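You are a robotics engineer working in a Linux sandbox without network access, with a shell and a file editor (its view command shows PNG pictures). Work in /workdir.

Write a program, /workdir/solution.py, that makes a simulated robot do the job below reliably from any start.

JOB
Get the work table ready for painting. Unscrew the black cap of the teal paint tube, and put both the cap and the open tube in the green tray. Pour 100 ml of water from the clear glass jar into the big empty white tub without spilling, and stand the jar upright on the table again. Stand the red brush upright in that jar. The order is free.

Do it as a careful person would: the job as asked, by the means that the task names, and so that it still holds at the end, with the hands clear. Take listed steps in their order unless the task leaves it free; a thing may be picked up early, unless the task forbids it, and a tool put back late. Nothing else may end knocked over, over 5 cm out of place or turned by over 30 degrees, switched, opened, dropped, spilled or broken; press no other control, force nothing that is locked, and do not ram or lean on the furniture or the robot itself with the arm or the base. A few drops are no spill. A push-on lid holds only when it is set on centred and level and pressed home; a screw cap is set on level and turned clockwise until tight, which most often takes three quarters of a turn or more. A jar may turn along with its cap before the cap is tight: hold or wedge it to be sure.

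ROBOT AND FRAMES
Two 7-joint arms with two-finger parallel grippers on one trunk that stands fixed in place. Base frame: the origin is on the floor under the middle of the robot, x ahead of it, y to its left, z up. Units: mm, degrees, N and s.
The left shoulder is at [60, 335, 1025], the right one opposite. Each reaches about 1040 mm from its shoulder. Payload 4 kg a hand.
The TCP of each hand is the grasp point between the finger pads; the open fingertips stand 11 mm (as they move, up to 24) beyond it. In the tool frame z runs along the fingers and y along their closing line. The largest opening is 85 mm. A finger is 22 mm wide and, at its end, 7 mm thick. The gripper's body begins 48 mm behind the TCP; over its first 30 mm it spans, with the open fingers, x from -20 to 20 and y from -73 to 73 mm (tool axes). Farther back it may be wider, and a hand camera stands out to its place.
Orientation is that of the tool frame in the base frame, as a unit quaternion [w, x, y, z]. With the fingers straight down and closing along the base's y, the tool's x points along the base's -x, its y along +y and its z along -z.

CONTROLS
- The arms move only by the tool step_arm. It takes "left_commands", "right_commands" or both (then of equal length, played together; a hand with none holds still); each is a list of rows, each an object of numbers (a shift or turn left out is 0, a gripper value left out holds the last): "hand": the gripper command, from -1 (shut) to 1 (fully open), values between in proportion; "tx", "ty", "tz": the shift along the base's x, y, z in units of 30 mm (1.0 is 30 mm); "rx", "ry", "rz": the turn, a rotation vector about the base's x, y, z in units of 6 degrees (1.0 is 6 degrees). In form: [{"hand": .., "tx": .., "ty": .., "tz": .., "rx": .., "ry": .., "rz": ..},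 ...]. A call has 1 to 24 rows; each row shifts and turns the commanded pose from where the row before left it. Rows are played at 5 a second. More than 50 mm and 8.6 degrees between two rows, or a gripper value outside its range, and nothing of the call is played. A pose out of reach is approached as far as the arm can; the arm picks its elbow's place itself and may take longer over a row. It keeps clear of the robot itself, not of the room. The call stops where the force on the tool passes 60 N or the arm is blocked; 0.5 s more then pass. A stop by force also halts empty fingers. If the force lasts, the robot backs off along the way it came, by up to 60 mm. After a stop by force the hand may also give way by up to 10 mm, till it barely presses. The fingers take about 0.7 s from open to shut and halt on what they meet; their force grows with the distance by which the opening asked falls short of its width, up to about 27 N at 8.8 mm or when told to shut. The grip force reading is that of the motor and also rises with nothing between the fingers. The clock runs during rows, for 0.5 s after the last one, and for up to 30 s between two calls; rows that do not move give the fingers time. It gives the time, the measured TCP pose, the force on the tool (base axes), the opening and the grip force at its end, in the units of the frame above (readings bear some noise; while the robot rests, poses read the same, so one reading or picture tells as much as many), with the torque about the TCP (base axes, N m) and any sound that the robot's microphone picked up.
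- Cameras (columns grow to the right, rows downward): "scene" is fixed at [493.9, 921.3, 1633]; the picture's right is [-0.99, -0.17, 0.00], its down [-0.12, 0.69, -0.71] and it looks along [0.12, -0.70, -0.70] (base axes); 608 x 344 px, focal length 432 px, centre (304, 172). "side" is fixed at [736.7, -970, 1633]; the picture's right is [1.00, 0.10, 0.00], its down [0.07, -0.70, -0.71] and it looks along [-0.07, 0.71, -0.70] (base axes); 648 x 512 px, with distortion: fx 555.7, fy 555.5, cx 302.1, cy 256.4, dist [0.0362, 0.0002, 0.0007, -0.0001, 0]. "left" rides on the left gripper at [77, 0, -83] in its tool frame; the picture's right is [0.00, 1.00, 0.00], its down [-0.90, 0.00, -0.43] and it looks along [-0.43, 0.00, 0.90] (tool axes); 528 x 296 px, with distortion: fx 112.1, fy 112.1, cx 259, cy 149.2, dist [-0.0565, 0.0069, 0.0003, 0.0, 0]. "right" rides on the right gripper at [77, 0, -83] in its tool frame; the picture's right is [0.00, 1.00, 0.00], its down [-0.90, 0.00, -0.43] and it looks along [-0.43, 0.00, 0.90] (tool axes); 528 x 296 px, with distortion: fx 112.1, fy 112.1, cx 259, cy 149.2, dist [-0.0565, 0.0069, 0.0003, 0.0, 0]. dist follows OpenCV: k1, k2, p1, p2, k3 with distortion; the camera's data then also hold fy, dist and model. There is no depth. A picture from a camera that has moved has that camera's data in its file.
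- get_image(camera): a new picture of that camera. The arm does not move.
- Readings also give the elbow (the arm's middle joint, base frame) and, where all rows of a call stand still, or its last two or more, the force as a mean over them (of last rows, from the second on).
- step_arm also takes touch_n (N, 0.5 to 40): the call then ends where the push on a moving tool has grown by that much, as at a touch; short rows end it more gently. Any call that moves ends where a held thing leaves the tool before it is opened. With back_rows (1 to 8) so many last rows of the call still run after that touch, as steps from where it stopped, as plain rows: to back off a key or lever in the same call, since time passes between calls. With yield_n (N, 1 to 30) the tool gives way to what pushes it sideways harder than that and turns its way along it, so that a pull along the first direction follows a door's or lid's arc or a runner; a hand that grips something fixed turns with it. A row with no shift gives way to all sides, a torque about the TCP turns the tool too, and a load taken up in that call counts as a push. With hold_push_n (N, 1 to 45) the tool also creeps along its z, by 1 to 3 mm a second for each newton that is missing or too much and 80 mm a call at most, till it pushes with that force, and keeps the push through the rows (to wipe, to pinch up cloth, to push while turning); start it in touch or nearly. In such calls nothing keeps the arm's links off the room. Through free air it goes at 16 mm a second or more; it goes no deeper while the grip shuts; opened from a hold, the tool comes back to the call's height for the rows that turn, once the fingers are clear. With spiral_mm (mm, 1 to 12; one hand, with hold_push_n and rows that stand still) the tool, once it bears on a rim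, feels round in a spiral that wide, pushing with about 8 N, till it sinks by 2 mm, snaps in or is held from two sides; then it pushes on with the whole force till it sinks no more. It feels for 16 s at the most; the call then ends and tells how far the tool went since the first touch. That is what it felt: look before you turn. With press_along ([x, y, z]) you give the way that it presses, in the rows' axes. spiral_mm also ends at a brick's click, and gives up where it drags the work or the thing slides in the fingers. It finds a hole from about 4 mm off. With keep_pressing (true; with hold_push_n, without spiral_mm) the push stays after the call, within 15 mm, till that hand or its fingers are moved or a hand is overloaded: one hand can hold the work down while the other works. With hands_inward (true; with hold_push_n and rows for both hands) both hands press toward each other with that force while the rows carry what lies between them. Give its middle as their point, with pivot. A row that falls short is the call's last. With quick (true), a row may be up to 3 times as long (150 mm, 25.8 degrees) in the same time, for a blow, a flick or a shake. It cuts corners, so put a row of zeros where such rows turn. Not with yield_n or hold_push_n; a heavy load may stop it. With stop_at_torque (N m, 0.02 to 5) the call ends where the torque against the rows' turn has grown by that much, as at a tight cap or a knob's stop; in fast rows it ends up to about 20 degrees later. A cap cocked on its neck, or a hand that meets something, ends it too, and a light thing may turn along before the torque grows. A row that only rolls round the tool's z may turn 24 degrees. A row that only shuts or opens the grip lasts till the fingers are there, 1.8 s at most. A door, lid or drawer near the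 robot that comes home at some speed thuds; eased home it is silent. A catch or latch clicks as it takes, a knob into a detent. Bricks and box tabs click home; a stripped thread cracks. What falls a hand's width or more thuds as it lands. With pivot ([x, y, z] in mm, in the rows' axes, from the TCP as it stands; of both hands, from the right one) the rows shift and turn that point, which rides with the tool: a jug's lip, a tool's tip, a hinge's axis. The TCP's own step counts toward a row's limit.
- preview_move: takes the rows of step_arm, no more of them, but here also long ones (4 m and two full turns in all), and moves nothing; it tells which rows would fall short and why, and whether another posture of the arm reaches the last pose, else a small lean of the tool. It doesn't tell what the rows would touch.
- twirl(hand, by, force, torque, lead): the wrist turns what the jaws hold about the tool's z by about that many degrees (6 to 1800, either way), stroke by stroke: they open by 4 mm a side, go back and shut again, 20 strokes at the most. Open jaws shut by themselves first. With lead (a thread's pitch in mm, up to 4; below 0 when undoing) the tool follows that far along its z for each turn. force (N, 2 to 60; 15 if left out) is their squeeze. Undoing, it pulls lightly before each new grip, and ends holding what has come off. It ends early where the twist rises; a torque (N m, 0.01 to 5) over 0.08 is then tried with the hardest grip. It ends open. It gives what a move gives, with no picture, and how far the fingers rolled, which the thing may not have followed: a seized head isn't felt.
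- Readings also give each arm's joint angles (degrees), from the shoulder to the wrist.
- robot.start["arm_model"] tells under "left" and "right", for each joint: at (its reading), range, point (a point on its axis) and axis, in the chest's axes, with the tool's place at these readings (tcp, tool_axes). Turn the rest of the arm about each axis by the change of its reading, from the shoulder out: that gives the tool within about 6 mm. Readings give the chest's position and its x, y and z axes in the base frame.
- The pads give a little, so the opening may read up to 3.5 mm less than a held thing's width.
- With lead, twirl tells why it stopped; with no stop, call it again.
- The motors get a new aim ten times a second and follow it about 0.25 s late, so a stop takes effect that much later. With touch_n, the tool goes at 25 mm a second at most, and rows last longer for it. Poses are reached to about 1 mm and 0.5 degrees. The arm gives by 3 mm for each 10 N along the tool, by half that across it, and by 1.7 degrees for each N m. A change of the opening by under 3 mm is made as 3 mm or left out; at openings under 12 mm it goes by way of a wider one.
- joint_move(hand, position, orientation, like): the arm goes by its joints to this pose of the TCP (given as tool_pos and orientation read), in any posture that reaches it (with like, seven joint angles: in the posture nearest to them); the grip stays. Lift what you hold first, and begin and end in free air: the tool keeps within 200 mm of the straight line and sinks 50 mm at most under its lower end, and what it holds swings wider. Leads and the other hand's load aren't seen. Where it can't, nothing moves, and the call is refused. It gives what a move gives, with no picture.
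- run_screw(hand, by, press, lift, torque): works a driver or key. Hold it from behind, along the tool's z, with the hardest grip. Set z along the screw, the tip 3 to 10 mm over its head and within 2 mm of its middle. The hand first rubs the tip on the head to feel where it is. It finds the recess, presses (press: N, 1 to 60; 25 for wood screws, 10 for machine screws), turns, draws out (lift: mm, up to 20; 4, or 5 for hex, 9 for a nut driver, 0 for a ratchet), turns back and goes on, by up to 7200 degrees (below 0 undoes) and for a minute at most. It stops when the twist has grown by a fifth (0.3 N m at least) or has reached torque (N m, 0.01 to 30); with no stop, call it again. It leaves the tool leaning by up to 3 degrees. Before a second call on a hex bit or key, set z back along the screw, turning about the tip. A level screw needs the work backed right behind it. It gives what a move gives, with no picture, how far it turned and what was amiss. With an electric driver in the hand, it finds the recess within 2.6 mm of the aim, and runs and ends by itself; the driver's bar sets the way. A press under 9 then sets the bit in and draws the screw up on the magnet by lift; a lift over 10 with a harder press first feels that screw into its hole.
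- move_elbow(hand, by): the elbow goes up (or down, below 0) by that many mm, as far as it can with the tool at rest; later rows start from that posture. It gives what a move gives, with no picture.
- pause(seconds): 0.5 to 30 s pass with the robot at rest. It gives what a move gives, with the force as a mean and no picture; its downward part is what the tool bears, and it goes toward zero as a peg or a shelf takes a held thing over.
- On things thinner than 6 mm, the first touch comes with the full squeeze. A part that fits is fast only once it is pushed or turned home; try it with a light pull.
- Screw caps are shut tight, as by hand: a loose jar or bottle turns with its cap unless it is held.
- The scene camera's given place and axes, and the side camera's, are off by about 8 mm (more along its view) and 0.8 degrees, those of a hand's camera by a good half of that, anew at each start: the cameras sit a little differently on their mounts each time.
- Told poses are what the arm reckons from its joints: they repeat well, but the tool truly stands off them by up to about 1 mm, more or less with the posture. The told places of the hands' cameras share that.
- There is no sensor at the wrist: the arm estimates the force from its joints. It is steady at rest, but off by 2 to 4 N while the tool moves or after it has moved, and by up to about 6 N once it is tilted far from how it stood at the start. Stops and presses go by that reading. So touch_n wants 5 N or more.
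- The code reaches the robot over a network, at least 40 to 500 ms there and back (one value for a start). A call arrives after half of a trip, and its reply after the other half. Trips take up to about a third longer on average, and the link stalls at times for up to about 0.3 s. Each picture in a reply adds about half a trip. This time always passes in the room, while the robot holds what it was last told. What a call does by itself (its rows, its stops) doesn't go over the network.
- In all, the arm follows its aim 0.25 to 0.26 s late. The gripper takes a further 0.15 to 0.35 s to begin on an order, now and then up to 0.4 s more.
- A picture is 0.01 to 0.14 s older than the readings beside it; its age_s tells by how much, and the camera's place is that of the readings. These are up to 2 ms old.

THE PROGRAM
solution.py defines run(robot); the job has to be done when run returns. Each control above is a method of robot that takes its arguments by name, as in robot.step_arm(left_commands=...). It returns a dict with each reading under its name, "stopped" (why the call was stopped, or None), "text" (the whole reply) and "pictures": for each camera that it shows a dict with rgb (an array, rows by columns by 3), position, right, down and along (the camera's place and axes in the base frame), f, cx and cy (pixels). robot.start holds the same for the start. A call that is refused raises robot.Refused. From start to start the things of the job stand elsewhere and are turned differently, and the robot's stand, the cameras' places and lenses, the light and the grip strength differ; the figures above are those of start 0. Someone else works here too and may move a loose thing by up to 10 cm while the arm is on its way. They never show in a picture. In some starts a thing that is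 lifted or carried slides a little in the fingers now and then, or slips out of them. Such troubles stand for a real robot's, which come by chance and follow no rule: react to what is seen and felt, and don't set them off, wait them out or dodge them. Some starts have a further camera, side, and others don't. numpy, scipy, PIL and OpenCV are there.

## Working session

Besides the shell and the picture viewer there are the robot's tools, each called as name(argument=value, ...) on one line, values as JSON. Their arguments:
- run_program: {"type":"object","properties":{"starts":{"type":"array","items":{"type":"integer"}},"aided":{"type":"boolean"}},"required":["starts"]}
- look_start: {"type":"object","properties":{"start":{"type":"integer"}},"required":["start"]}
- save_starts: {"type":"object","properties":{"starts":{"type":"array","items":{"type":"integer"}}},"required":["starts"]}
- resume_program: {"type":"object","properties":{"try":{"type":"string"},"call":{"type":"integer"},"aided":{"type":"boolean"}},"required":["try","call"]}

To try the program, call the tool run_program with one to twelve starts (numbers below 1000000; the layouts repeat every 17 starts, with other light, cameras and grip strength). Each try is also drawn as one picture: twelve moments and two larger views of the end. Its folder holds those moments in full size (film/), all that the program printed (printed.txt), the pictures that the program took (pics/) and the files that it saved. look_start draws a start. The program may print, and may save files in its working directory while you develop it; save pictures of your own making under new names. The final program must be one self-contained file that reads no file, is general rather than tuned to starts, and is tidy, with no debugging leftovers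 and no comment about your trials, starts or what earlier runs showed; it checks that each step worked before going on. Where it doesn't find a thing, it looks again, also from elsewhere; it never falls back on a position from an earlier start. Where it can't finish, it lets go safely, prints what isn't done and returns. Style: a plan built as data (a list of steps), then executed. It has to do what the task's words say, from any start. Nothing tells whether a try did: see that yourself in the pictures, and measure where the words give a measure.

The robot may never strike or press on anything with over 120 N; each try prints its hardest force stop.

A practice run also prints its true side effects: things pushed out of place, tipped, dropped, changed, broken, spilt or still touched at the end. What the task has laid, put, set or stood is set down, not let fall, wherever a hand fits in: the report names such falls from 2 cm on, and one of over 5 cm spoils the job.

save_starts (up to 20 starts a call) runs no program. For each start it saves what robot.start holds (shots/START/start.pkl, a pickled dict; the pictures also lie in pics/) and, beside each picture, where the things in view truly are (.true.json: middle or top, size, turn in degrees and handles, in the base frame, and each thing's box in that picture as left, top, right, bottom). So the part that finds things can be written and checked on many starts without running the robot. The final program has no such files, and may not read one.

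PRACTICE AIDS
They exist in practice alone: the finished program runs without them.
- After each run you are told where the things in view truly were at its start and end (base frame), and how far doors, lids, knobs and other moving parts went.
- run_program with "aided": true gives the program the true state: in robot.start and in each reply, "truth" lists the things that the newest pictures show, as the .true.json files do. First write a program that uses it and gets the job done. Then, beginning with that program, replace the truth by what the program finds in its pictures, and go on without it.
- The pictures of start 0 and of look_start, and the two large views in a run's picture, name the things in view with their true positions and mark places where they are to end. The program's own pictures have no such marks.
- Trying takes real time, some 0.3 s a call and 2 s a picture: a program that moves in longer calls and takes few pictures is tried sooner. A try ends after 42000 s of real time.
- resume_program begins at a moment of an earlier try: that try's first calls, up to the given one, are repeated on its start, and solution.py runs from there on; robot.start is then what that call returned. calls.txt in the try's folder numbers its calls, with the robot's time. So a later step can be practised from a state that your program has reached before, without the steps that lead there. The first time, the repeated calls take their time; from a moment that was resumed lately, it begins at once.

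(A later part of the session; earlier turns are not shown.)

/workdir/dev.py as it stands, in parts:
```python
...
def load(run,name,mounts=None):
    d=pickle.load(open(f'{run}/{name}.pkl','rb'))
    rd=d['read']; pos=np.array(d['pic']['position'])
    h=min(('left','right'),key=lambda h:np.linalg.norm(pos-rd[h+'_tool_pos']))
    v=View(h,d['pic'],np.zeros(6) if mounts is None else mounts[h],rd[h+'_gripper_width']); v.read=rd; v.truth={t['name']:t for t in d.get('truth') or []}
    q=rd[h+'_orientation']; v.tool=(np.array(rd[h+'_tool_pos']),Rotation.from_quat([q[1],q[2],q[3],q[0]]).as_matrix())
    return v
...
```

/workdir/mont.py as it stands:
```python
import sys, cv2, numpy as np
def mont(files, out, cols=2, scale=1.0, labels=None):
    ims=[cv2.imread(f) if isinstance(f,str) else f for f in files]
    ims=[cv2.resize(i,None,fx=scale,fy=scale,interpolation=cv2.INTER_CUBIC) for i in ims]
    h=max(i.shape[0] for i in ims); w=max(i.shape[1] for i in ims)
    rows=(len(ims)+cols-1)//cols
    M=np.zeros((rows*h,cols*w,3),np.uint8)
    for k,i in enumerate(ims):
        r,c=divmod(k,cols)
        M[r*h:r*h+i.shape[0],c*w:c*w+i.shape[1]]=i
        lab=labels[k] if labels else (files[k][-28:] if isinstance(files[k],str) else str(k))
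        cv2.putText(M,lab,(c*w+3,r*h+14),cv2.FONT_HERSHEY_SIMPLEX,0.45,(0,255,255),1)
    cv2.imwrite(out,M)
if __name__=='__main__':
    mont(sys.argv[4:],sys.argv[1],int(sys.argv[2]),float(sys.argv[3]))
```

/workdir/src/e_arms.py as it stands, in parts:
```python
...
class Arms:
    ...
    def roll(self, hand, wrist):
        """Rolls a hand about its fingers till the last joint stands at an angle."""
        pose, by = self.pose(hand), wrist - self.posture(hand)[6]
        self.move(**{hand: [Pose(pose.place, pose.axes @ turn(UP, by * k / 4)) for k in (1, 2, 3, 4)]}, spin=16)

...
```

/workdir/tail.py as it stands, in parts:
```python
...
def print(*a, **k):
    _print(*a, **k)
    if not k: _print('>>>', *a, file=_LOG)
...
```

run_program(starts=[40,48,49,52,53,54,55,56,58,59,60,61], aided=true)

```text
start 40: the program ran to its end; ended at 218 s after 102 calls; force stops 0; side effects: none; picture: runs/011_start40/film.png
truly, at the start (base frame, mm): paint tube middle [587.0, -77.0, 754.0], turned 90.0 degrees; letter tray middle [780.0, -260.0, 757.0], turned 90.0 degrees; rinsing jar middle [571.0, 166.0, 790.0], turned -1.0 degrees; mixing tub middle [546.0, 357.0, 819.0], turned 173.0 degrees; work table top [800.0, 50.0, 740.0], turned 0.0 degrees; flat brush middle [871.0, 120.0, 855.0], turned 110.0 degrees; tube cap middle [640.0, -23.0, 760.0], turned 90.0 degrees; yellow paint pot lid middle [715.0, -30.0, 789.0], turned -90.0 degrees; yellow paint pot middle [715.0, -30.0, 766.0], turned -90.0 degrees
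truly, at the end (base frame, mm): paint tube middle [782.0, -291.0, 758.0], turned 89.0 degrees; letter tray middle [780.0, -260.0, 757.0], turned 90.0 degrees; rinsing jar middle [596.0, 165.0, 790.0], turned -1.0 degrees; mixing tub middle [546.0, 357.0, 819.0], turned 173.0 degrees; work table top [800.0, 50.0, 740.0], turned 0.0 degrees; flat brush middle [609.0, 135.0, 850.0], turned 52.0 degrees; gesso pot lid middle [710.0, 158.0, 789.0], turned -90.0 degrees; gesso pot middle [710.0, 158.0, 766.0], turned -90.0 degrees; varnish pot lid middle [745.0, 260.0, 789.0], turned -90.0 degrees; tube cap middle [728.0, -162.0, 756.0], turned -112.0 degrees; yellow paint pot lid middle [715.0, -30.0, 789.0], turned -90.0 degrees; green paint pot lid middle [750.0, 62.0, 789.0], turned -90.0 degrees; varnish pot middle [745.0, 260.0, 766.0], turned -90.0 degrees; yellow paint pot middle [715.0, -30.0, 766.0], turned -90.0 degrees; green paint pot middle [750.0, 62.0, 766.0], turned -90.0 degrees; sponge middle [735.0, 370.0, 756.0]
truly, parts that move: small spray bottle trigger turns from 0 (shut) to 20 (open) degrees: -0 at the start, -0 to -0 on the way, -0 at the end
The jar has given 104 ml.
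The brush leans in the jar by 16 degrees.
The job is done.

start 48: the program ran to its end; ended at 239 s after 121 calls; force stops 0; side effects: none; picture: runs/011_start48/film.png
truly, at the start (base frame, mm): paint tube middle [587.0, -77.0, 754.0], turned 90.0 degrees; letter tray middle [734.0, -356.0, 757.0], turned -90.0 degrees; rinsing jar middle [447.0, 158.0, 790.0], turned 37.0 degrees; mixing tub middle [502.0, 377.0, 819.0], turned 155.0 degrees; work table top [800.0, 50.0, 740.0], turned 0.0 degrees; flat brush middle [871.0, 120.0, 855.0], turned 110.0 degrees
truly, at the end (base frame, mm): paint tube middle [733.0, -387.0, 758.0], turned 88.0 degrees; letter tray middle [734.0, -356.0, 757.0], turned -90.0 degrees; rinsing jar middle [482.0, 157.0, 790.0], turned 27.0 degrees; mixing tub middle [502.0, 377.0, 819.0], turned 155.0 degrees; work table top [800.0, 50.0, 740.0], turned 0.0 degrees; flat brush middle [495.0, 126.0, 850.0], turned 52.0 degrees; gesso pot lid middle [710.0, 158.0, 789.0], turned -90.0 degrees; gesso pot middle [710.0, 158.0, 766.0], turned -90.0 degrees; tube cap middle [663.0, -333.0, 756.0], turned -111.0 degrees; varnish pot lid middle [745.0, 260.0, 789.0], turned -90.0 degrees; yellow paint pot lid middle [715.0, -30.0, 789.0], turned -90.0 degrees; green paint pot lid middle [750.0, 62.0, 789.0], turned -90.0 degrees; varnish pot middle [745.0, 260.0, 766.0], turned -90.0 degrees; yellow paint pot middle [715.0, -30.0, 766.0], turned -90.0 degrees; green paint pot middle [750.0, 62.0, 766.0], turned -90.0 degrees; sponge middle [735.0, 370.0, 756.0]
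truly, parts that move: small spray bottle trigger turns from 0 (shut) to 20 (open) degrees: -0 at the start, -0 to -0 on the way, -0 at the end; softbox switch turns from -9 (shut) to 9 (open) degrees: 9 at the start, 9 to 9 on the way, 9 at the end
Setback in 'unscrew the cap': the cap is not in the left hand.
The cap is out of the left hand.
The jar has given 87 ml.
The brush leans in the jar by 4 degrees.
The job is done.

start 49: the program ran to its end; ended at 281 s after 129 calls; force stops 0; side effects: tube teal was dropped, not set down; paint tube was let fall 10 cm into its place; picture: runs/011_start49/film.png
truly, at the start (base frame, mm): paint tube middle [587.0, -127.0, 754.0], turned 90.0 degrees; letter tray middle [763.0, -375.0, 757.0], turned -87.0 degrees; rinsing jar middle [491.0, 35.0, 790.0], turned 14.0 degrees; mixing tub middle [505.0, 364.0, 819.0], turned -9.0 degrees; work table top [800.0, 0.0, 740.0], turned 0.0 degrees; flat brush middle [871.0, 70.0, 855.0], turned 110.0 degrees
truly, at the end (base frame, mm): paint tube middle [764.0, -405.0, 758.0], turned 86.0 degrees; letter tray middle [764.0, -378.0, 757.0], turned -87.0 degrees; rinsing jar middle [527.0, 36.0, 790.0], turned 18.0 degrees; mixing tub middle [505.0, 364.0, 819.0], turned -9.0 degrees; work table top [800.0, 0.0, 740.0], turned 0.0 degrees; flat brush middle [540.0, 6.0, 852.0], turned 50.0 degrees; gesso pot lid middle [710.0, 108.0, 789.0], turned -90.0 degrees; yellow paint pot lid middle [715.0, -80.0, 789.0], turned -90.0 degrees; varnish pot lid middle [745.0, 210.0, 789.0], turned -90.0 degrees; gesso pot middle [710.0, 108.0, 766.0], turned -90.0 degrees; yellow paint pot middle [715.0, -80.0, 766.0], turned -90.0 degrees; varnish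 pot middle [745.0, 210.0, 766.0], turned -90.0 degrees; tube cap middle [702.0, -355.0, 756.0], turned -121.0 degrees; sponge middle [735.0, 320.0, 756.0]; green paint pot lid middle [750.0, 12.0, 789.0], turned -90.0 degrees; green paint pot middle [750.0, 12.0, 766.0], turned -90.0 degrees
truly, parts that move: small spray bottle trigger turns from 0 (shut) to 20 (open) degrees: -0 at the start, -0 to -0 on the way, -0 at the end; softbox switch turns from -9 (shut) to 9 (open) degrees: 9 at the start, 9 to 9 on the way, 9 at the end
Setback in 'put the open tube in the tray': the tube is not in the right hand.
The tube is out of the right hand.
The jar has given 99 ml.
The brush leans in the jar by 7 degrees.
The job is done.

start 52: the program ran to its end; ended at 226 s after 134 calls; force stops 0; side effects: none; picture: runs/011_start52/film.png
truly, at the start (base frame, mm): paint tube middle [587.0, -127.0, 754.0], turned 90.0 degrees; letter tray middle [780.0, -310.0, 757.0], turned 90.0 degrees; rinsing jar middle [586.0, 105.0, 790.0], turned 121.0 degrees; mixing tub middle [549.0, 371.0, 819.0], turned -61.0 degrees; work table top [800.0, 0.0, 740.0], turned 0.0 degrees; flat brush middle [871.0, 70.0, 855.0], turned 110.0 degrees
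truly, at the end (base frame, mm): paint tube middle [780.0, -341.0, 758.0], turned 89.0 degrees; letter tray middle [781.0, -311.0, 757.0], turned 90.0 degrees; rinsing jar middle [598.0, 106.0, 790.0], turned 122.0 degrees; mixing tub middle [549.0, 371.0, 819.0], turned -61.0 degrees; work table top [800.0, 0.0, 740.0], turned 0.0 degrees; flat brush middle [919.0, -30.0, 745.0], turned 80.0 degrees; gesso pot lid middle [710.0, 108.0, 789.0], turned -90.0 degrees; yellow paint pot lid middle [715.0, -80.0, 789.0], turned -90.0 degrees; varnish pot lid middle [745.0, 210.0, 789.0], turned -90.0 degrees; gesso pot middle [710.0, 108.0, 766.0], turned -90.0 degrees; tube cap middle [723.0, -215.0, 756.0], turned -114.0 degrees; yellow paint pot middle [715.0, -80.0, 766.0], turned -90.0 degrees; varnish pot middle [745.0, 210.0, 766.0], turned -90.0 degrees; sponge middle [735.0, 320.0, 756.0]; green paint pot lid middle [750.0, 12.0, 789.0], turned -90.0 degrees; green paint pot middle [750.0, 12.0, 766.0], turned -90.0 degrees
truly, parts that move: small spray bottle trigger turns from 0 (shut) to 20 (open) degrees: -0 at the start, -0 to -0 on the way, -0 at the end
The jar has given 97 ml.
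Setback in 'stand the brush in the jar': forced.
The brush is out of the left hand.
Setback in 'stand the brush in the jar': no way to take the brush is in reach.
Setback in 'stand the brush in the jar': no way to take the brush is in reach.
Not done: stand the brush in the jar.

start 53: the program ran to its end; ended at 240 s after 128 calls; force stops 0; side effects: tube teal was dropped, not set down; paint tube was let fall 12 cm into its place; picture: runs/011_start53/film.png
truly, at the start (base frame, mm): paint tube middle [587.0, -127.0, 754.0], turned 90.0 degrees; letter tray middle [720.0, -381.0, 757.0], turned -174.0 degrees; rinsing jar middle [598.0, 27.0, 790.0], turned 143.0 degrees; mixing tub middle [509.0, 223.0, 819.0], turned 93.0 degrees; work table top [800.0, 0.0, 740.0], turned 0.0 degrees; flat brush middle [871.0, 70.0, 855.0], turned 110.0 degrees
truly, at the end (base frame, mm): paint tube middle [733.0, -399.0, 758.0], turned 73.0 degrees; letter tray middle [717.0, -382.0, 757.0], turned -174.0 degrees; rinsing jar middle [635.0, 27.0, 790.0], turned 142.0 degrees; mixing tub middle [509.0, 223.0, 819.0], turned 93.0 degrees; work table top [800.0, 0.0, 740.0], turned 0.0 degrees; flat brush middle [648.0, -4.0, 851.0], turned 51.0 degrees; tube cap middle [634.0, -323.0, 756.0], turned -119.0 degrees; gesso pot lid middle [710.0, 108.0, 789.0], turned -90.0 degrees; yellow paint pot lid middle [715.0, -80.0, 789.0], turned -90.0 degrees; varnish pot lid middle [745.0, 210.0, 789.0], turned -90.0 degrees; gesso pot middle [710.0, 108.0, 766.0], turned -90.0 degrees; yellow paint pot middle [715.0, -80.0, 766.0], turned -90.0 degrees; varnish pot middle [745.0, 210.0, 766.0], turned -90.0 degrees; sponge middle [735.0,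 320.0, 756.0]; green paint pot lid middle [750.0, 12.0, 789.0], turned -90.0 degrees; green paint pot middle [750.0, 12.0, 766.0], turned -90.0 degrees
truly, parts that move: small spray bottle trigger turns from 0 (shut) to 20 (open) degrees: -0 at the start, -0 to -0 on the way, -0 at the end; softbox switch turns from -9 (shut) to 9 (open) degrees: 9 at the start, 9 to 9 on the way, 9 at the end
Setback in 'put the open tube in the tray': the tube is not in the right hand.
The tube is out of the right hand.
The jar has given 98 ml.
The brush leans in the jar by 13 degrees.
The job is done.

start 54: the program ran to its end; ended at 198 s after 103 calls; force stops 0; side effects: none; picture: runs/011_start54/film.png
truly, at the start (base frame, mm): paint tube middle [537.0, -177.0, 754.0], turned 90.0 degrees; letter tray middle [602.0, -429.0, 757.0], turned 170.0 degrees; rinsing jar middle [394.0, -48.0, 790.0], turned -169.0 degrees; mixing tub middle [438.0, 331.0, 819.0], turned -100.0 degrees; work table top [750.0, -50.0, 740.0], turned 0.0 degrees; flat brush middle [821.0, 20.0, 855.0], turned 110.0 degrees
truly, at the end (base frame, mm): paint tube middle [618.0, -431.0, 758.0], turned 75.0 degrees; letter tray middle [603.0, -430.0, 757.0], turned 170.0 degrees; rinsing jar middle [431.0, -46.0, 790.0], turned -173.0 degrees; mixing tub middle [438.0, 331.0, 819.0], turned -100.0 degrees; work table top [750.0, -50.0, 740.0], turned 0.0 degrees; flat brush middle [443.0, -77.0, 851.0], turned 51.0 degrees; yellow paint pot lid middle [665.0, -130.0, 789.0], turned -90.0 degrees; varnish pot lid middle [695.0, 160.0, 789.0], turned -90.0 degrees; gesso pot lid middle [660.0, 58.0, 789.0], turned -90.0 degrees; yellow paint pot middle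 [665.0, -130.0, 766.0], turned -90.0 degrees; tube cap middle [514.0, -403.0, 756.0], turned -133.0 degrees; varnish pot middle [695.0, 160.0, 766.0], turned -90.0 degrees; gesso pot middle [660.0, 58.0, 766.0], turned -90.0 degrees; sponge middle [685.0, 270.0, 756.0]; green paint pot lid middle [700.0, -38.0, 789.0], turned -90.0 degrees; small spray bottle trigger middle [830.0, 224.0, 920.0], turned to -0.0 degrees (shut 0.0, open 20.0)
truly, parts that move: small spray bottle trigger turns from 0 (shut) to 20 (open) degrees: -0 at the start, -0 to -0 on the way, -0 at the end
The jar has given 92 ml.
The brush leans in the jar by 11 degrees.
The job is done.

start 55: the program ran to its end; ended at 332 s after 160 calls; force stops 0; side effects: tube teal was dropped, not set down; paint tube was let fall 13 cm into its place; picture: runs/011_start55/film.png
truly, at the start (base frame, mm): paint tube middle [537.0, -77.0, 754.0], turned 90.0 degrees; letter tray middle [583.0, -356.0, 757.0], turned -154.0 degrees; rinsing jar middle [393.0, 131.0, 790.0], turned -57.0 degrees; mixing tub middle [457.0, 330.0, 819.0], turned -126.0 degrees; work table top [750.0, 50.0, 740.0], turned 0.0 degrees; flat brush middle [821.0, 120.0, 855.0], turned 110.0 degrees
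truly, at the end (base frame, mm): paint tube middle [599.0, -401.0, 758.0], turned 74.0 degrees; letter tray middle [583.0, -357.0, 757.0], turned -155.0 degrees; rinsing jar middle [430.0, 131.0, 790.0], turned -57.0 degrees; mixing tub middle [457.0, 330.0, 819.0], turned -126.0 degrees; work table top [750.0, 50.0, 740.0], turned 0.0 degrees; flat brush middle [450.0, 105.0, 850.0], turned 50.0 degrees; yellow paint pot lid middle [665.0, -30.0, 789.0], turned -90.0 degrees; yellow paint pot middle [665.0, -30.0, 766.0], turned -90.0 degrees; green paint pot lid middle [700.0, 62.0, 789.0], turned -90.0 degrees; green paint pot middle [700.0, 62.0, 766.0], turned -90.0 degrees; gesso pot lid middle [660.0, 158.0, 789.0], turned -90.0 degrees; gesso pot middle [660.0, 158.0, 766.0], turned -90.0 degrees; tube cap middle [476.0, -330.0, 756.0], turned -140.0 degrees; brush pot middle [795.0, 110.0, 792.0], turned 0.0 degrees; varnish pot lid middle [695.0, 260.0, 789.0], turned -90.0 degrees; varnish pot middle [695.0, 260.0, 766.0], turned -90.0 degrees
truly, parts that move: small spray bottle trigger turns from 0 (shut) to 20 (open) degrees: -0 at the start, -0 to -0 on the way, -0 at the end; softbox switch turns from -9 (shut) to 9 (open) degrees: 9 at the start, 9 to 9 on the way, 9 at the end
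Setback in 'put the open tube in the tray': the tube is not in the right hand.
The tube is out of the right hand.
The jar has given 85 ml.
The jar has given 185 ml.
Setback in 'make sure of the 100 ml': about 185 ml have been poured.
Setback in 'make sure of the 100 ml': about 185 ml have been poured.
Setback in 'make sure of the 100 ml': about 185 ml have been poured.
The brush leans in the jar by 12 degrees.
Not done: make sure of the 100 ml.

start 56: the program ran to its end; ended at 185 s after 103 calls; force stops 0; side effects: none; picture: runs/011_start56/film.png
truly, at the start (base frame, mm): paint tube middle [587.0, -127.0, 754.0], turned 90.0 degrees; letter tray middle [716.0, -448.0, 757.0], turned -169.0 degrees; rinsing jar middle [553.0, 78.0, 790.0], turned 23.0 degrees; mixing tub middle [520.0, 421.0, 819.0], turned 126.0 degrees; work table top [800.0, 0.0, 740.0], turned 0.0 degrees; flat brush middle [871.0, 70.0, 855.0], turned 110.0 degrees
truly, at the end (base frame, mm): paint tube middle [717.0, -478.0, 758.0], turned 74.0 degrees; letter tray middle [717.0, -449.0, 757.0], turned -169.0 degrees; rinsing jar middle [589.0, 77.0, 790.0], turned 18.0 degrees; mixing tub middle [520.0, 421.0, 819.0], turned 126.0 degrees; work table top [800.0, 0.0, 740.0], turned 0.0 degrees; flat brush middle [601.0, 46.0, 851.0], turned 50.0 degrees; gesso pot lid middle [710.0, 108.0, 789.0], turned -90.0 degrees; yellow paint pot lid middle [715.0, -80.0, 789.0], turned -90.0 degrees; varnish pot lid middle [745.0, 210.0, 789.0], turned -90.0 degrees; gesso pot middle [710.0, 108.0, 766.0], turned -90.0 degrees; yellow paint pot middle [715.0, -80.0, 766.0], turned -90.0 degrees; varnish pot middle [745.0, 210.0, 766.0], turned -90.0 degrees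; tube cap middle [648.0, -403.0, 756.0], turned -124.0 degrees; sponge middle [735.0, 320.0, 756.0]; green paint pot lid middle [750.0, 12.0, 789.0], turned -90.0 degrees; green paint pot middle [750.0, 12.0, 766.0], turned -90.0 degrees
truly, parts that move: small spray bottle trigger turns from 0 (shut) to 20 (open) degrees: -0 at the start, -0 to -0 on the way, -0 at the end; softbox switch turns from -9 (shut) to 9 (open) degrees: 9 at the start, 9 to 9 on the way, 9 at the end
The jar has given 107 ml.
The brush leans in the jar by 11 degrees.
The job is done.

start 58: the program ran to its end; ended at 233 s after 129 calls; force stops 0; side effects: tube teal was dropped, not set down; paint tube was let fall 12 cm into its place; picture: runs/011_start58/film.png
truly, at the start (base frame, mm): paint tube middle [537.0, -177.0, 754.0], turned 90.0 degrees; letter tray middle [730.0, -360.0, 757.0], turned 90.0 degrees; rinsing jar middle [408.0, 55.0, 790.0], turned 133.0 degrees; mixing tub middle [459.0, 375.0, 819.0], turned 107.0 degrees; work table top [750.0, -50.0, 740.0], turned 0.0 degrees; flat brush middle [821.0, 20.0, 855.0], turned 110.0 degrees; gesso pot lid middle [660.0, 58.0, 789.0], turned -90.0 degrees; varnish pot lid middle [695.0, 160.0, 789.0], turned -90.0 degrees; gesso pot middle [660.0, 58.0, 766.0], turned -90.0 degrees; varnish pot middle [695.0, 160.0, 766.0], turned -90.0 degrees; green paint pot lid middle [700.0, -38.0, 789.0], turned -90.0 degrees; small spray bottle trigger middle [830.0, 224.0, 920.0], turned to -0.0 degrees (shut 0.0, open 20.0)
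truly, at the end (base frame, mm): paint tube middle [732.0, -391.0, 758.0], turned 89.0 degrees; letter tray middle [731.0, -361.0, 757.0], turned 90.0 degrees; rinsing jar middle [444.0, 56.0, 790.0], turned 133.0 degrees; mixing tub middle [459.0, 375.0, 819.0], turned 107.0 degrees; work table top [750.0, -50.0, 740.0], turned 0.0 degrees; flat brush middle [456.0, 25.0, 851.0], turned 50.0 degrees; yellow paint pot lid middle [665.0, -130.0, 789.0], turned -90.0 degrees; varnish pot lid middle [695.0, 160.0, 789.0], turned -90.0 degrees; gesso pot lid middle [660.0, 58.0, 789.0], turned -90.0 degrees; yellow paint pot middle [665.0, -130.0, 766.0], turned -90.0 degrees; tube cap middle [673.0, -266.0, 756.0], turned -126.0 degrees; varnish pot middle [695.0, 160.0, 766.0], turned -90.0 degrees; gesso pot middle [660.0, 58.0, 766.0], turned -90.0 degrees; sponge middle [685.0, 270.0, 756.0]; green paint pot lid middle [700.0, -38.0, 789.0], turned -90.0 degrees; green paint pot middle [700.0, -38.0, 766.0], turned -90.0 degrees
truly, parts that move: small spray bottle trigger turns from 0 (shut) to 20 (open) degrees: -0 at the start, -0 to -0 on the way, -0 at the end
Setback in 'put the open tube in the tray': the right hand fell short (None).
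The tube is out of the right hand.
The jar has given 104 ml.
The brush leans in the jar by 6 degrees.
The job is done.

start 59: the program ran to its end; ended at 282 s after 137 calls; force stops 0; side effects: none; picture: runs/011_start59/film.png
truly, at the start (base frame, mm): paint tube middle [587.0, -127.0, 754.0], turned 90.0 degrees; letter tray middle [780.0, -310.0, 757.0], turned 90.0 degrees; rinsing jar middle [450.0, 69.0, 790.0], turned 73.0 degrees; mixing tub middle [491.0, 415.0, 819.0], turned 115.0 degrees; work table top [800.0, 0.0, 740.0], turned 0.0 degrees; flat brush middle [871.0, 70.0, 855.0], turned 110.0 degrees; gesso pot lid middle [710.0, 108.0, 789.0], turned -90.0 degrees
truly, at the end (base frame, mm): paint tube middle [780.0, -340.0, 758.0], turned 90.0 degrees; letter tray middle [780.0, -310.0, 757.0], turned 90.0 degrees; rinsing jar middle [486.0, 70.0, 790.0], turned 73.0 degrees; mixing tub middle [491.0, 415.0, 819.0], turned 115.0 degrees; work table top [800.0, 0.0, 740.0], turned 0.0 degrees; flat brush middle [582.0, 32.0, 745.0], turned 115.0 degrees; gesso pot lid middle [710.0, 108.0, 789.0], turned -90.0 degrees; yellow paint pot lid middle [715.0, -80.0, 789.0], turned -90.0 degrees; varnish pot lid middle [745.0, 210.0, 789.0], turned -90.0 degrees; gesso pot middle [710.0, 108.0, 766.0], turned -90.0 degrees; tube cap middle [726.0, -214.0, 756.0], turned -106.0 degrees; yellow paint pot middle [715.0, -80.0, 766.0], turned -90.0 degrees; varnish pot middle [745.0, 210.0, 766.0], turned -90.0 degrees; sponge middle [735.0, 320.0, 756.0]; green paint pot lid middle [750.0, 12.0, 789.0], turned -90.0 degrees; green paint pot middle [750.0, 12.0, 766.0], turned -90.0 degrees
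truly, parts that move: small spray bottle trigger turns from 0 (shut) to 20 (open) degrees: -0 at the start, -0 to -0 on the way, -0 at the end
The jar has given 119 ml.
Setback in 'stand the brush in the jar': forced.
The brush is out of the left hand.
Setback in 'stand the brush in the jar': the left hand fell short (None).
Setback in 'stand the brush in the jar': the left hand fell short (None).
Not done: stand the brush in the jar.

start 60: the program ran to its end; ended at 208 s after 102 calls; force stops 0; side effects: none; picture: runs/011_start60/film.png
truly, at the start (base frame, mm): paint tube middle [587.0, -177.0, 754.0], turned 90.0 degrees; letter tray middle [780.0, -360.0, 757.0], turned 90.0 degrees; rinsing jar middle [461.0, 20.0, 790.0], turned 23.0 degrees; mixing tub middle [540.0, 248.0, 819.0], turned -51.0 degrees; work table top [800.0, -50.0, 740.0], turned 0.0 degrees; flat brush middle [871.0, 20.0, 855.0], turned 110.0 degrees
truly, at the end (base frame, mm): paint tube middle [776.0, -391.0, 758.0], turned 90.0 degrees; letter tray middle [777.0, -359.0, 757.0], turned 91.0 degrees; rinsing jar middle [497.0, 21.0, 790.0], turned 25.0 degrees; mixing tub middle [540.0, 248.0, 819.0], turned -51.0 degrees; work table top [800.0, -50.0, 740.0], turned 0.0 degrees; flat brush middle [508.0, -10.0, 851.0], turned 52.0 degrees; yellow paint pot lid middle [715.0, -130.0, 789.0], turned -90.0 degrees; gesso pot lid middle [710.0, 58.0, 789.0], turned -90.0 degrees; varnish pot lid middle [745.0, 160.0, 789.0], turned -90.0 degrees; yellow paint pot middle [715.0, -130.0, 766.0], turned -90.0 degrees; tube cap middle [719.0, -275.0, 756.0], turned -137.0 degrees; gesso pot middle [710.0, 58.0, 766.0], turned -90.0 degrees; varnish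 pot middle [745.0, 160.0, 766.0], turned -90.0 degrees; sponge middle [735.0, 270.0, 756.0]; green paint pot lid middle [750.0, -38.0, 789.0], turned -90.0 degrees; green paint pot middle [750.0, -38.0, 766.0], turned -90.0 degrees
truly, parts that move: small spray bottle trigger turns from 0 (shut) to 20 (open) degrees: -0 at the start, -0 to -0 on the way, -0 at the end
The jar has given 91 ml.
The brush leans in the jar by 2 degrees.
The job is done.

start 61: the program ran to its end; ended at 223 s after 102 calls; force stops 0; side effects: none; picture: runs/011_start61/film.png
truly, at the start (base frame, mm): paint tube middle [587.0, -127.0, 754.0], turned 90.0 degrees; letter tray middle [693.0, -433.0, 757.0], turned 18.0 degrees; rinsing jar middle [510.0, 12.0, 790.0], turned 94.0 degrees; mixing tub middle [489.0, 226.0, 819.0], turned -72.0 degrees; work table top [800.0, 0.0, 740.0], turned 0.0 degrees; flat brush middle [871.0, 70.0, 855.0], turned 110.0 degrees
truly, at the end (base frame, mm): paint tube middle [709.0, -463.0, 758.0], turned 75.0 degrees; letter tray middle [694.0, -434.0, 757.0], turned 18.0 degrees; rinsing jar middle [546.0, 13.0, 790.0], turned 95.0 degrees; mixing tub middle [489.0, 226.0, 819.0], turned -72.0 degrees; work table top [800.0, 0.0, 740.0], turned 0.0 degrees; flat brush middle [557.0, -18.0, 852.0], turned 52.0 degrees; gesso pot lid middle [710.0, 108.0, 789.0], turned -90.0 degrees; yellow paint pot lid middle [715.0, -80.0, 789.0], turned -90.0 degrees; varnish pot lid middle [745.0, 210.0, 789.0], turned -90.0 degrees; gesso pot middle [710.0, 108.0, 766.0], turned -90.0 degrees; tube cap middle [636.0, -389.0, 756.0], turned -98.0 degrees; yellow paint pot middle [715.0, -80.0, 766.0], turned -90.0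 degrees; varnish pot middle [745.0, 210.0, 766.0], turned -90.0 degrees; sponge middle [735.0, 320.0, 756.0]; green paint pot lid middle [750.0, 12.0, 789.0], turned -90.0 degrees; green paint pot middle [750.0, 12.0, 766.0], turned -90.0 degrees
truly, parts that move: small spray bottle trigger turns from 0 (shut) to 20 (open) degrees: -0 at the start, -0 to -0 on the way, -0 at the end; softbox switch turns from -9 (shut) to 9 (open) degrees: 9 at the start, 9 to 9 on the way, 9 at the end
The jar has given 101 ml.
The brush leans in the jar by 10 degrees.
The job is done.
```

```bash
cd /workdir
grep -h -E "EVENT" runs/011_start*/log.txt | tr '\n' ' '; echo; sed -n '/feel<unscrew_cap/,+9p' runs/011_start48/log.txt | cut -c1-250; grep -h -B2 "left the tool" runs/010_start49/log.txt | cut -c1-200; python3 - <<'E'
from dev import *
import re
for run in sorted(glob.glob('runs/011_start*'))+sorted(glob.glob('runs/010_start5[01]')):
    out=[]; last={}
    for f in sorted(glob.glob(run+'/p*.pkl')):
        d=pickle.load(open(f,'rb')); T={t['name']:t for t in d['truth'] or []}; rd=d['read']
        for h,(n,held) in d['loads'].items():
            nm={'cap':'tube cap','tube':'paint tube','jar':'rinsing jar','brush':'flat brush'}[n]
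            if nm in T:
                R=Rotation.from_quat(np.roll(rd[h+'_orientation'],-1)).as_matrix(); p=(np.array(T[nm]['centre'])-rd[h+'_tool_pos'])@R
                if n not in last or np.abs(p-last[n]).max()>2.5: out.append('%s%s:%s'%(n[:3],f[-7:-4],','.join('%.0f'%x for x in p))); last[n]=p
    print(run[-2:],' '.join(out))
E
```

```text
EVENT 0 EVENT 0 EVENT 2 EVENT 3 EVENT 2 EVENT 0 EVENT 2 EVENT 0 EVENT 2 EVENT 3 EVENT 0 EVENT 0 
28 t41.0 rows9 feel<unscrew_cap l[560 -32 947] w56.4 g0 F[-3 -1 -2] q[ 17  45  12  96 -86  71  47]  
29 t68.3 twirl unscrew_cap l[560 -23 951] w37.0 g22 F[-1 -2 -2] q[  12   45    6   96  -83   68 -154] STOP it has come off its thread and is still held ['fingers rolled: -380.0', 'strokes: 3']
30 t70.0 rows5 move<unscrew_cap l[558  50 986] w0.0 g17 F[-3 -1 -3] q[   6   40    9   96  -76   76 -156] STOP stopped in row 5 (left hand): the held thing left the tool; the commanded pose is now the measured one ['heard: thud', 'stopped in row 5 (l
>>> Setback in 'unscrew the cap': the cap is not in the left hand.
31 t71.7 pause take_note_of_losses<regroup   
>>> The cap is out of the left hand.
32 t73.2 rows1 grip<open_fingers<lift_clear l[558  50 986] w22.1 g0 F[-3 -1 -3] q[   6   40    9   96  -76   76 -156]  
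33 t75.0 rows5 lift_clear<regroup l[ 556  104 1012] w22.1 g0 F[-1 -1 -3] q[   0   38   10   95  -72   82 -157]  
34 t76.7 rows5 lift_clear<regroup r[ 560  -78 1000] w37.0 g22 F[-3  1  0] q[-14  36 -29  86 -33  57  98]  
35 t82.8 joint_move swing<regroup r[ 560 -340 1060] w37.0 g22 F[ 0  0 -1] q[ 6 16  9 88 -2 62 -2]  
51 t120.1 rows6 _call2<move<put_back r[ 583 -131  908] w57.7 g0 F[-1 -2  0] q[  4  30 -15 101 -11  28  39]  
52 t123.4 joint_move _call2<swing<let_go_safely r[ 480 -520 1051] w57.7 g0 F[ 0 -2  0] q[-46  12 -10  98 -22  58  67]  
53 t125.5 rows17 _call2<move<make_way l[ 525  256 1020] w4.7 g1 F[1 0 1] q[  26   42   77  112  -82  107 -176] STOP stopped in row 5 (left hand): the held thing left the tool; the commanded pose is no
>>> Setback in 'pour the water': the left hand fell short (stopped in row 5 (left hand): the held thing left the tool; the commanded pose is now the measured one).
40 tub023:-42,0,-2 cap032:0,0,11 jar061:-5,1,9 bru078:-59,1,41
48 tub023:-41,1,-3 tub047:-42,0,1 cap062:-0,-0,15 jar080:-6,0,7 jar082:-15,-0,12 bru097:-61,-0,40
49 tub023:-39,0,-2 cap032:2,0,12 tub036:-104,76,125 tub061:-39,-1,4 jar087:-6,-1,8 bru105:-60,2,42
52 tub023:-42,-0,-3 cap032:0,0,11 jar061:-6,-1,8
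53 tub023:-40,0,-4 cap032:0,0,12 tub036:-91,34,130 tub061:-40,1,0 jar087:-7,1,8 bru104:-61,1,41
54 tub023:-42,-0,-4 cap032:-0,-1,13 jar061:-6,0,9 jar064:-14,2,14 jar069:-17,1,14 bru079:-60,0,42
55 tub023:-40,0,-3 cap032:-0,0,12 tub036:-81,10,134 tub061:-40,-0,0 jar087:-7,-0,9 bru151:-60,0,41
56 tub023:-41,0,-4 cap032:-0,0,13 jar061:-5,-1,7 jar069:-9,-0,7 bru079:-80,1,55
58 tub023:-39,0,-3 cap032:0,0,11 tub036:-96,16,126 tub061:-41,-0,-0 jar087:-6,-1,8 bru105:-60,-1,40
59 tub023:-40,-0,-2 cap032:-1,-0,11 jar061:-6,-0,7
60 tub023:-40,-0,-3 cap032:1,0,7 tub035:-43,0,-1 jar061:-6,-0,8 bru078:-59,-0,41
61 tub023:-41,0,-4 cap032:-1,1,12 jar061:-6,-1,9 bru078:-60,0,42
50 tub023:-41,1,-4 cap066:-2,-0,26 jar084:-5,-0,8 bru101:-61,-0,41
51 tub023:-41,0,-1 cap064:0,-0,13 jar082:-6,-0,7 bru100:-65,1,28
```

```bash
cd /workdir && ls && wc -l src/*.py *.py && cat build.sh
```

```text
__pycache__
base0.py
build.sh
crops.py
dev.py
dry.py
ev.py
evs.sh
fake.py
kin.py
layouts.pk
mont.py
pics
runs
shots
solution.py
src
src_bak1
src_bak2
start0
sub.py
t1.py
t2.py
t3.py
t4.py
t5.py
t6.py
t7.py
t8.py
tail.py
truth.py
v
   120 src/a_geom.py
   183 src/b_view.py
    82 src/c_fit.py
   208 src/d_find.py
   151 src/e_arms.py
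    48 src/f_pour.py
   607 src/g_job.py
    67 base0.py
    12 crops.py
    30 dev.py
     9 dry.py
    13 ev.py
   173 fake.py
    43 kin.py
    15 mont.py
  1529 solution.py
     8 sub.py
    19 t1.py
    23 t2.py
     6 t3.py
    16 t4.py
    35 t5.py
    24 t6.py
    12 t7.py
     3 t8.py
    61 tail.py
    60 truth.py
  3557 total
#!/bin/bash
# usage: build.sh [extra files...]
cd /workdir && cat src/*.py "$@" > solution.py && python3 -m py_compile solution.py && wc -l solution.py
```

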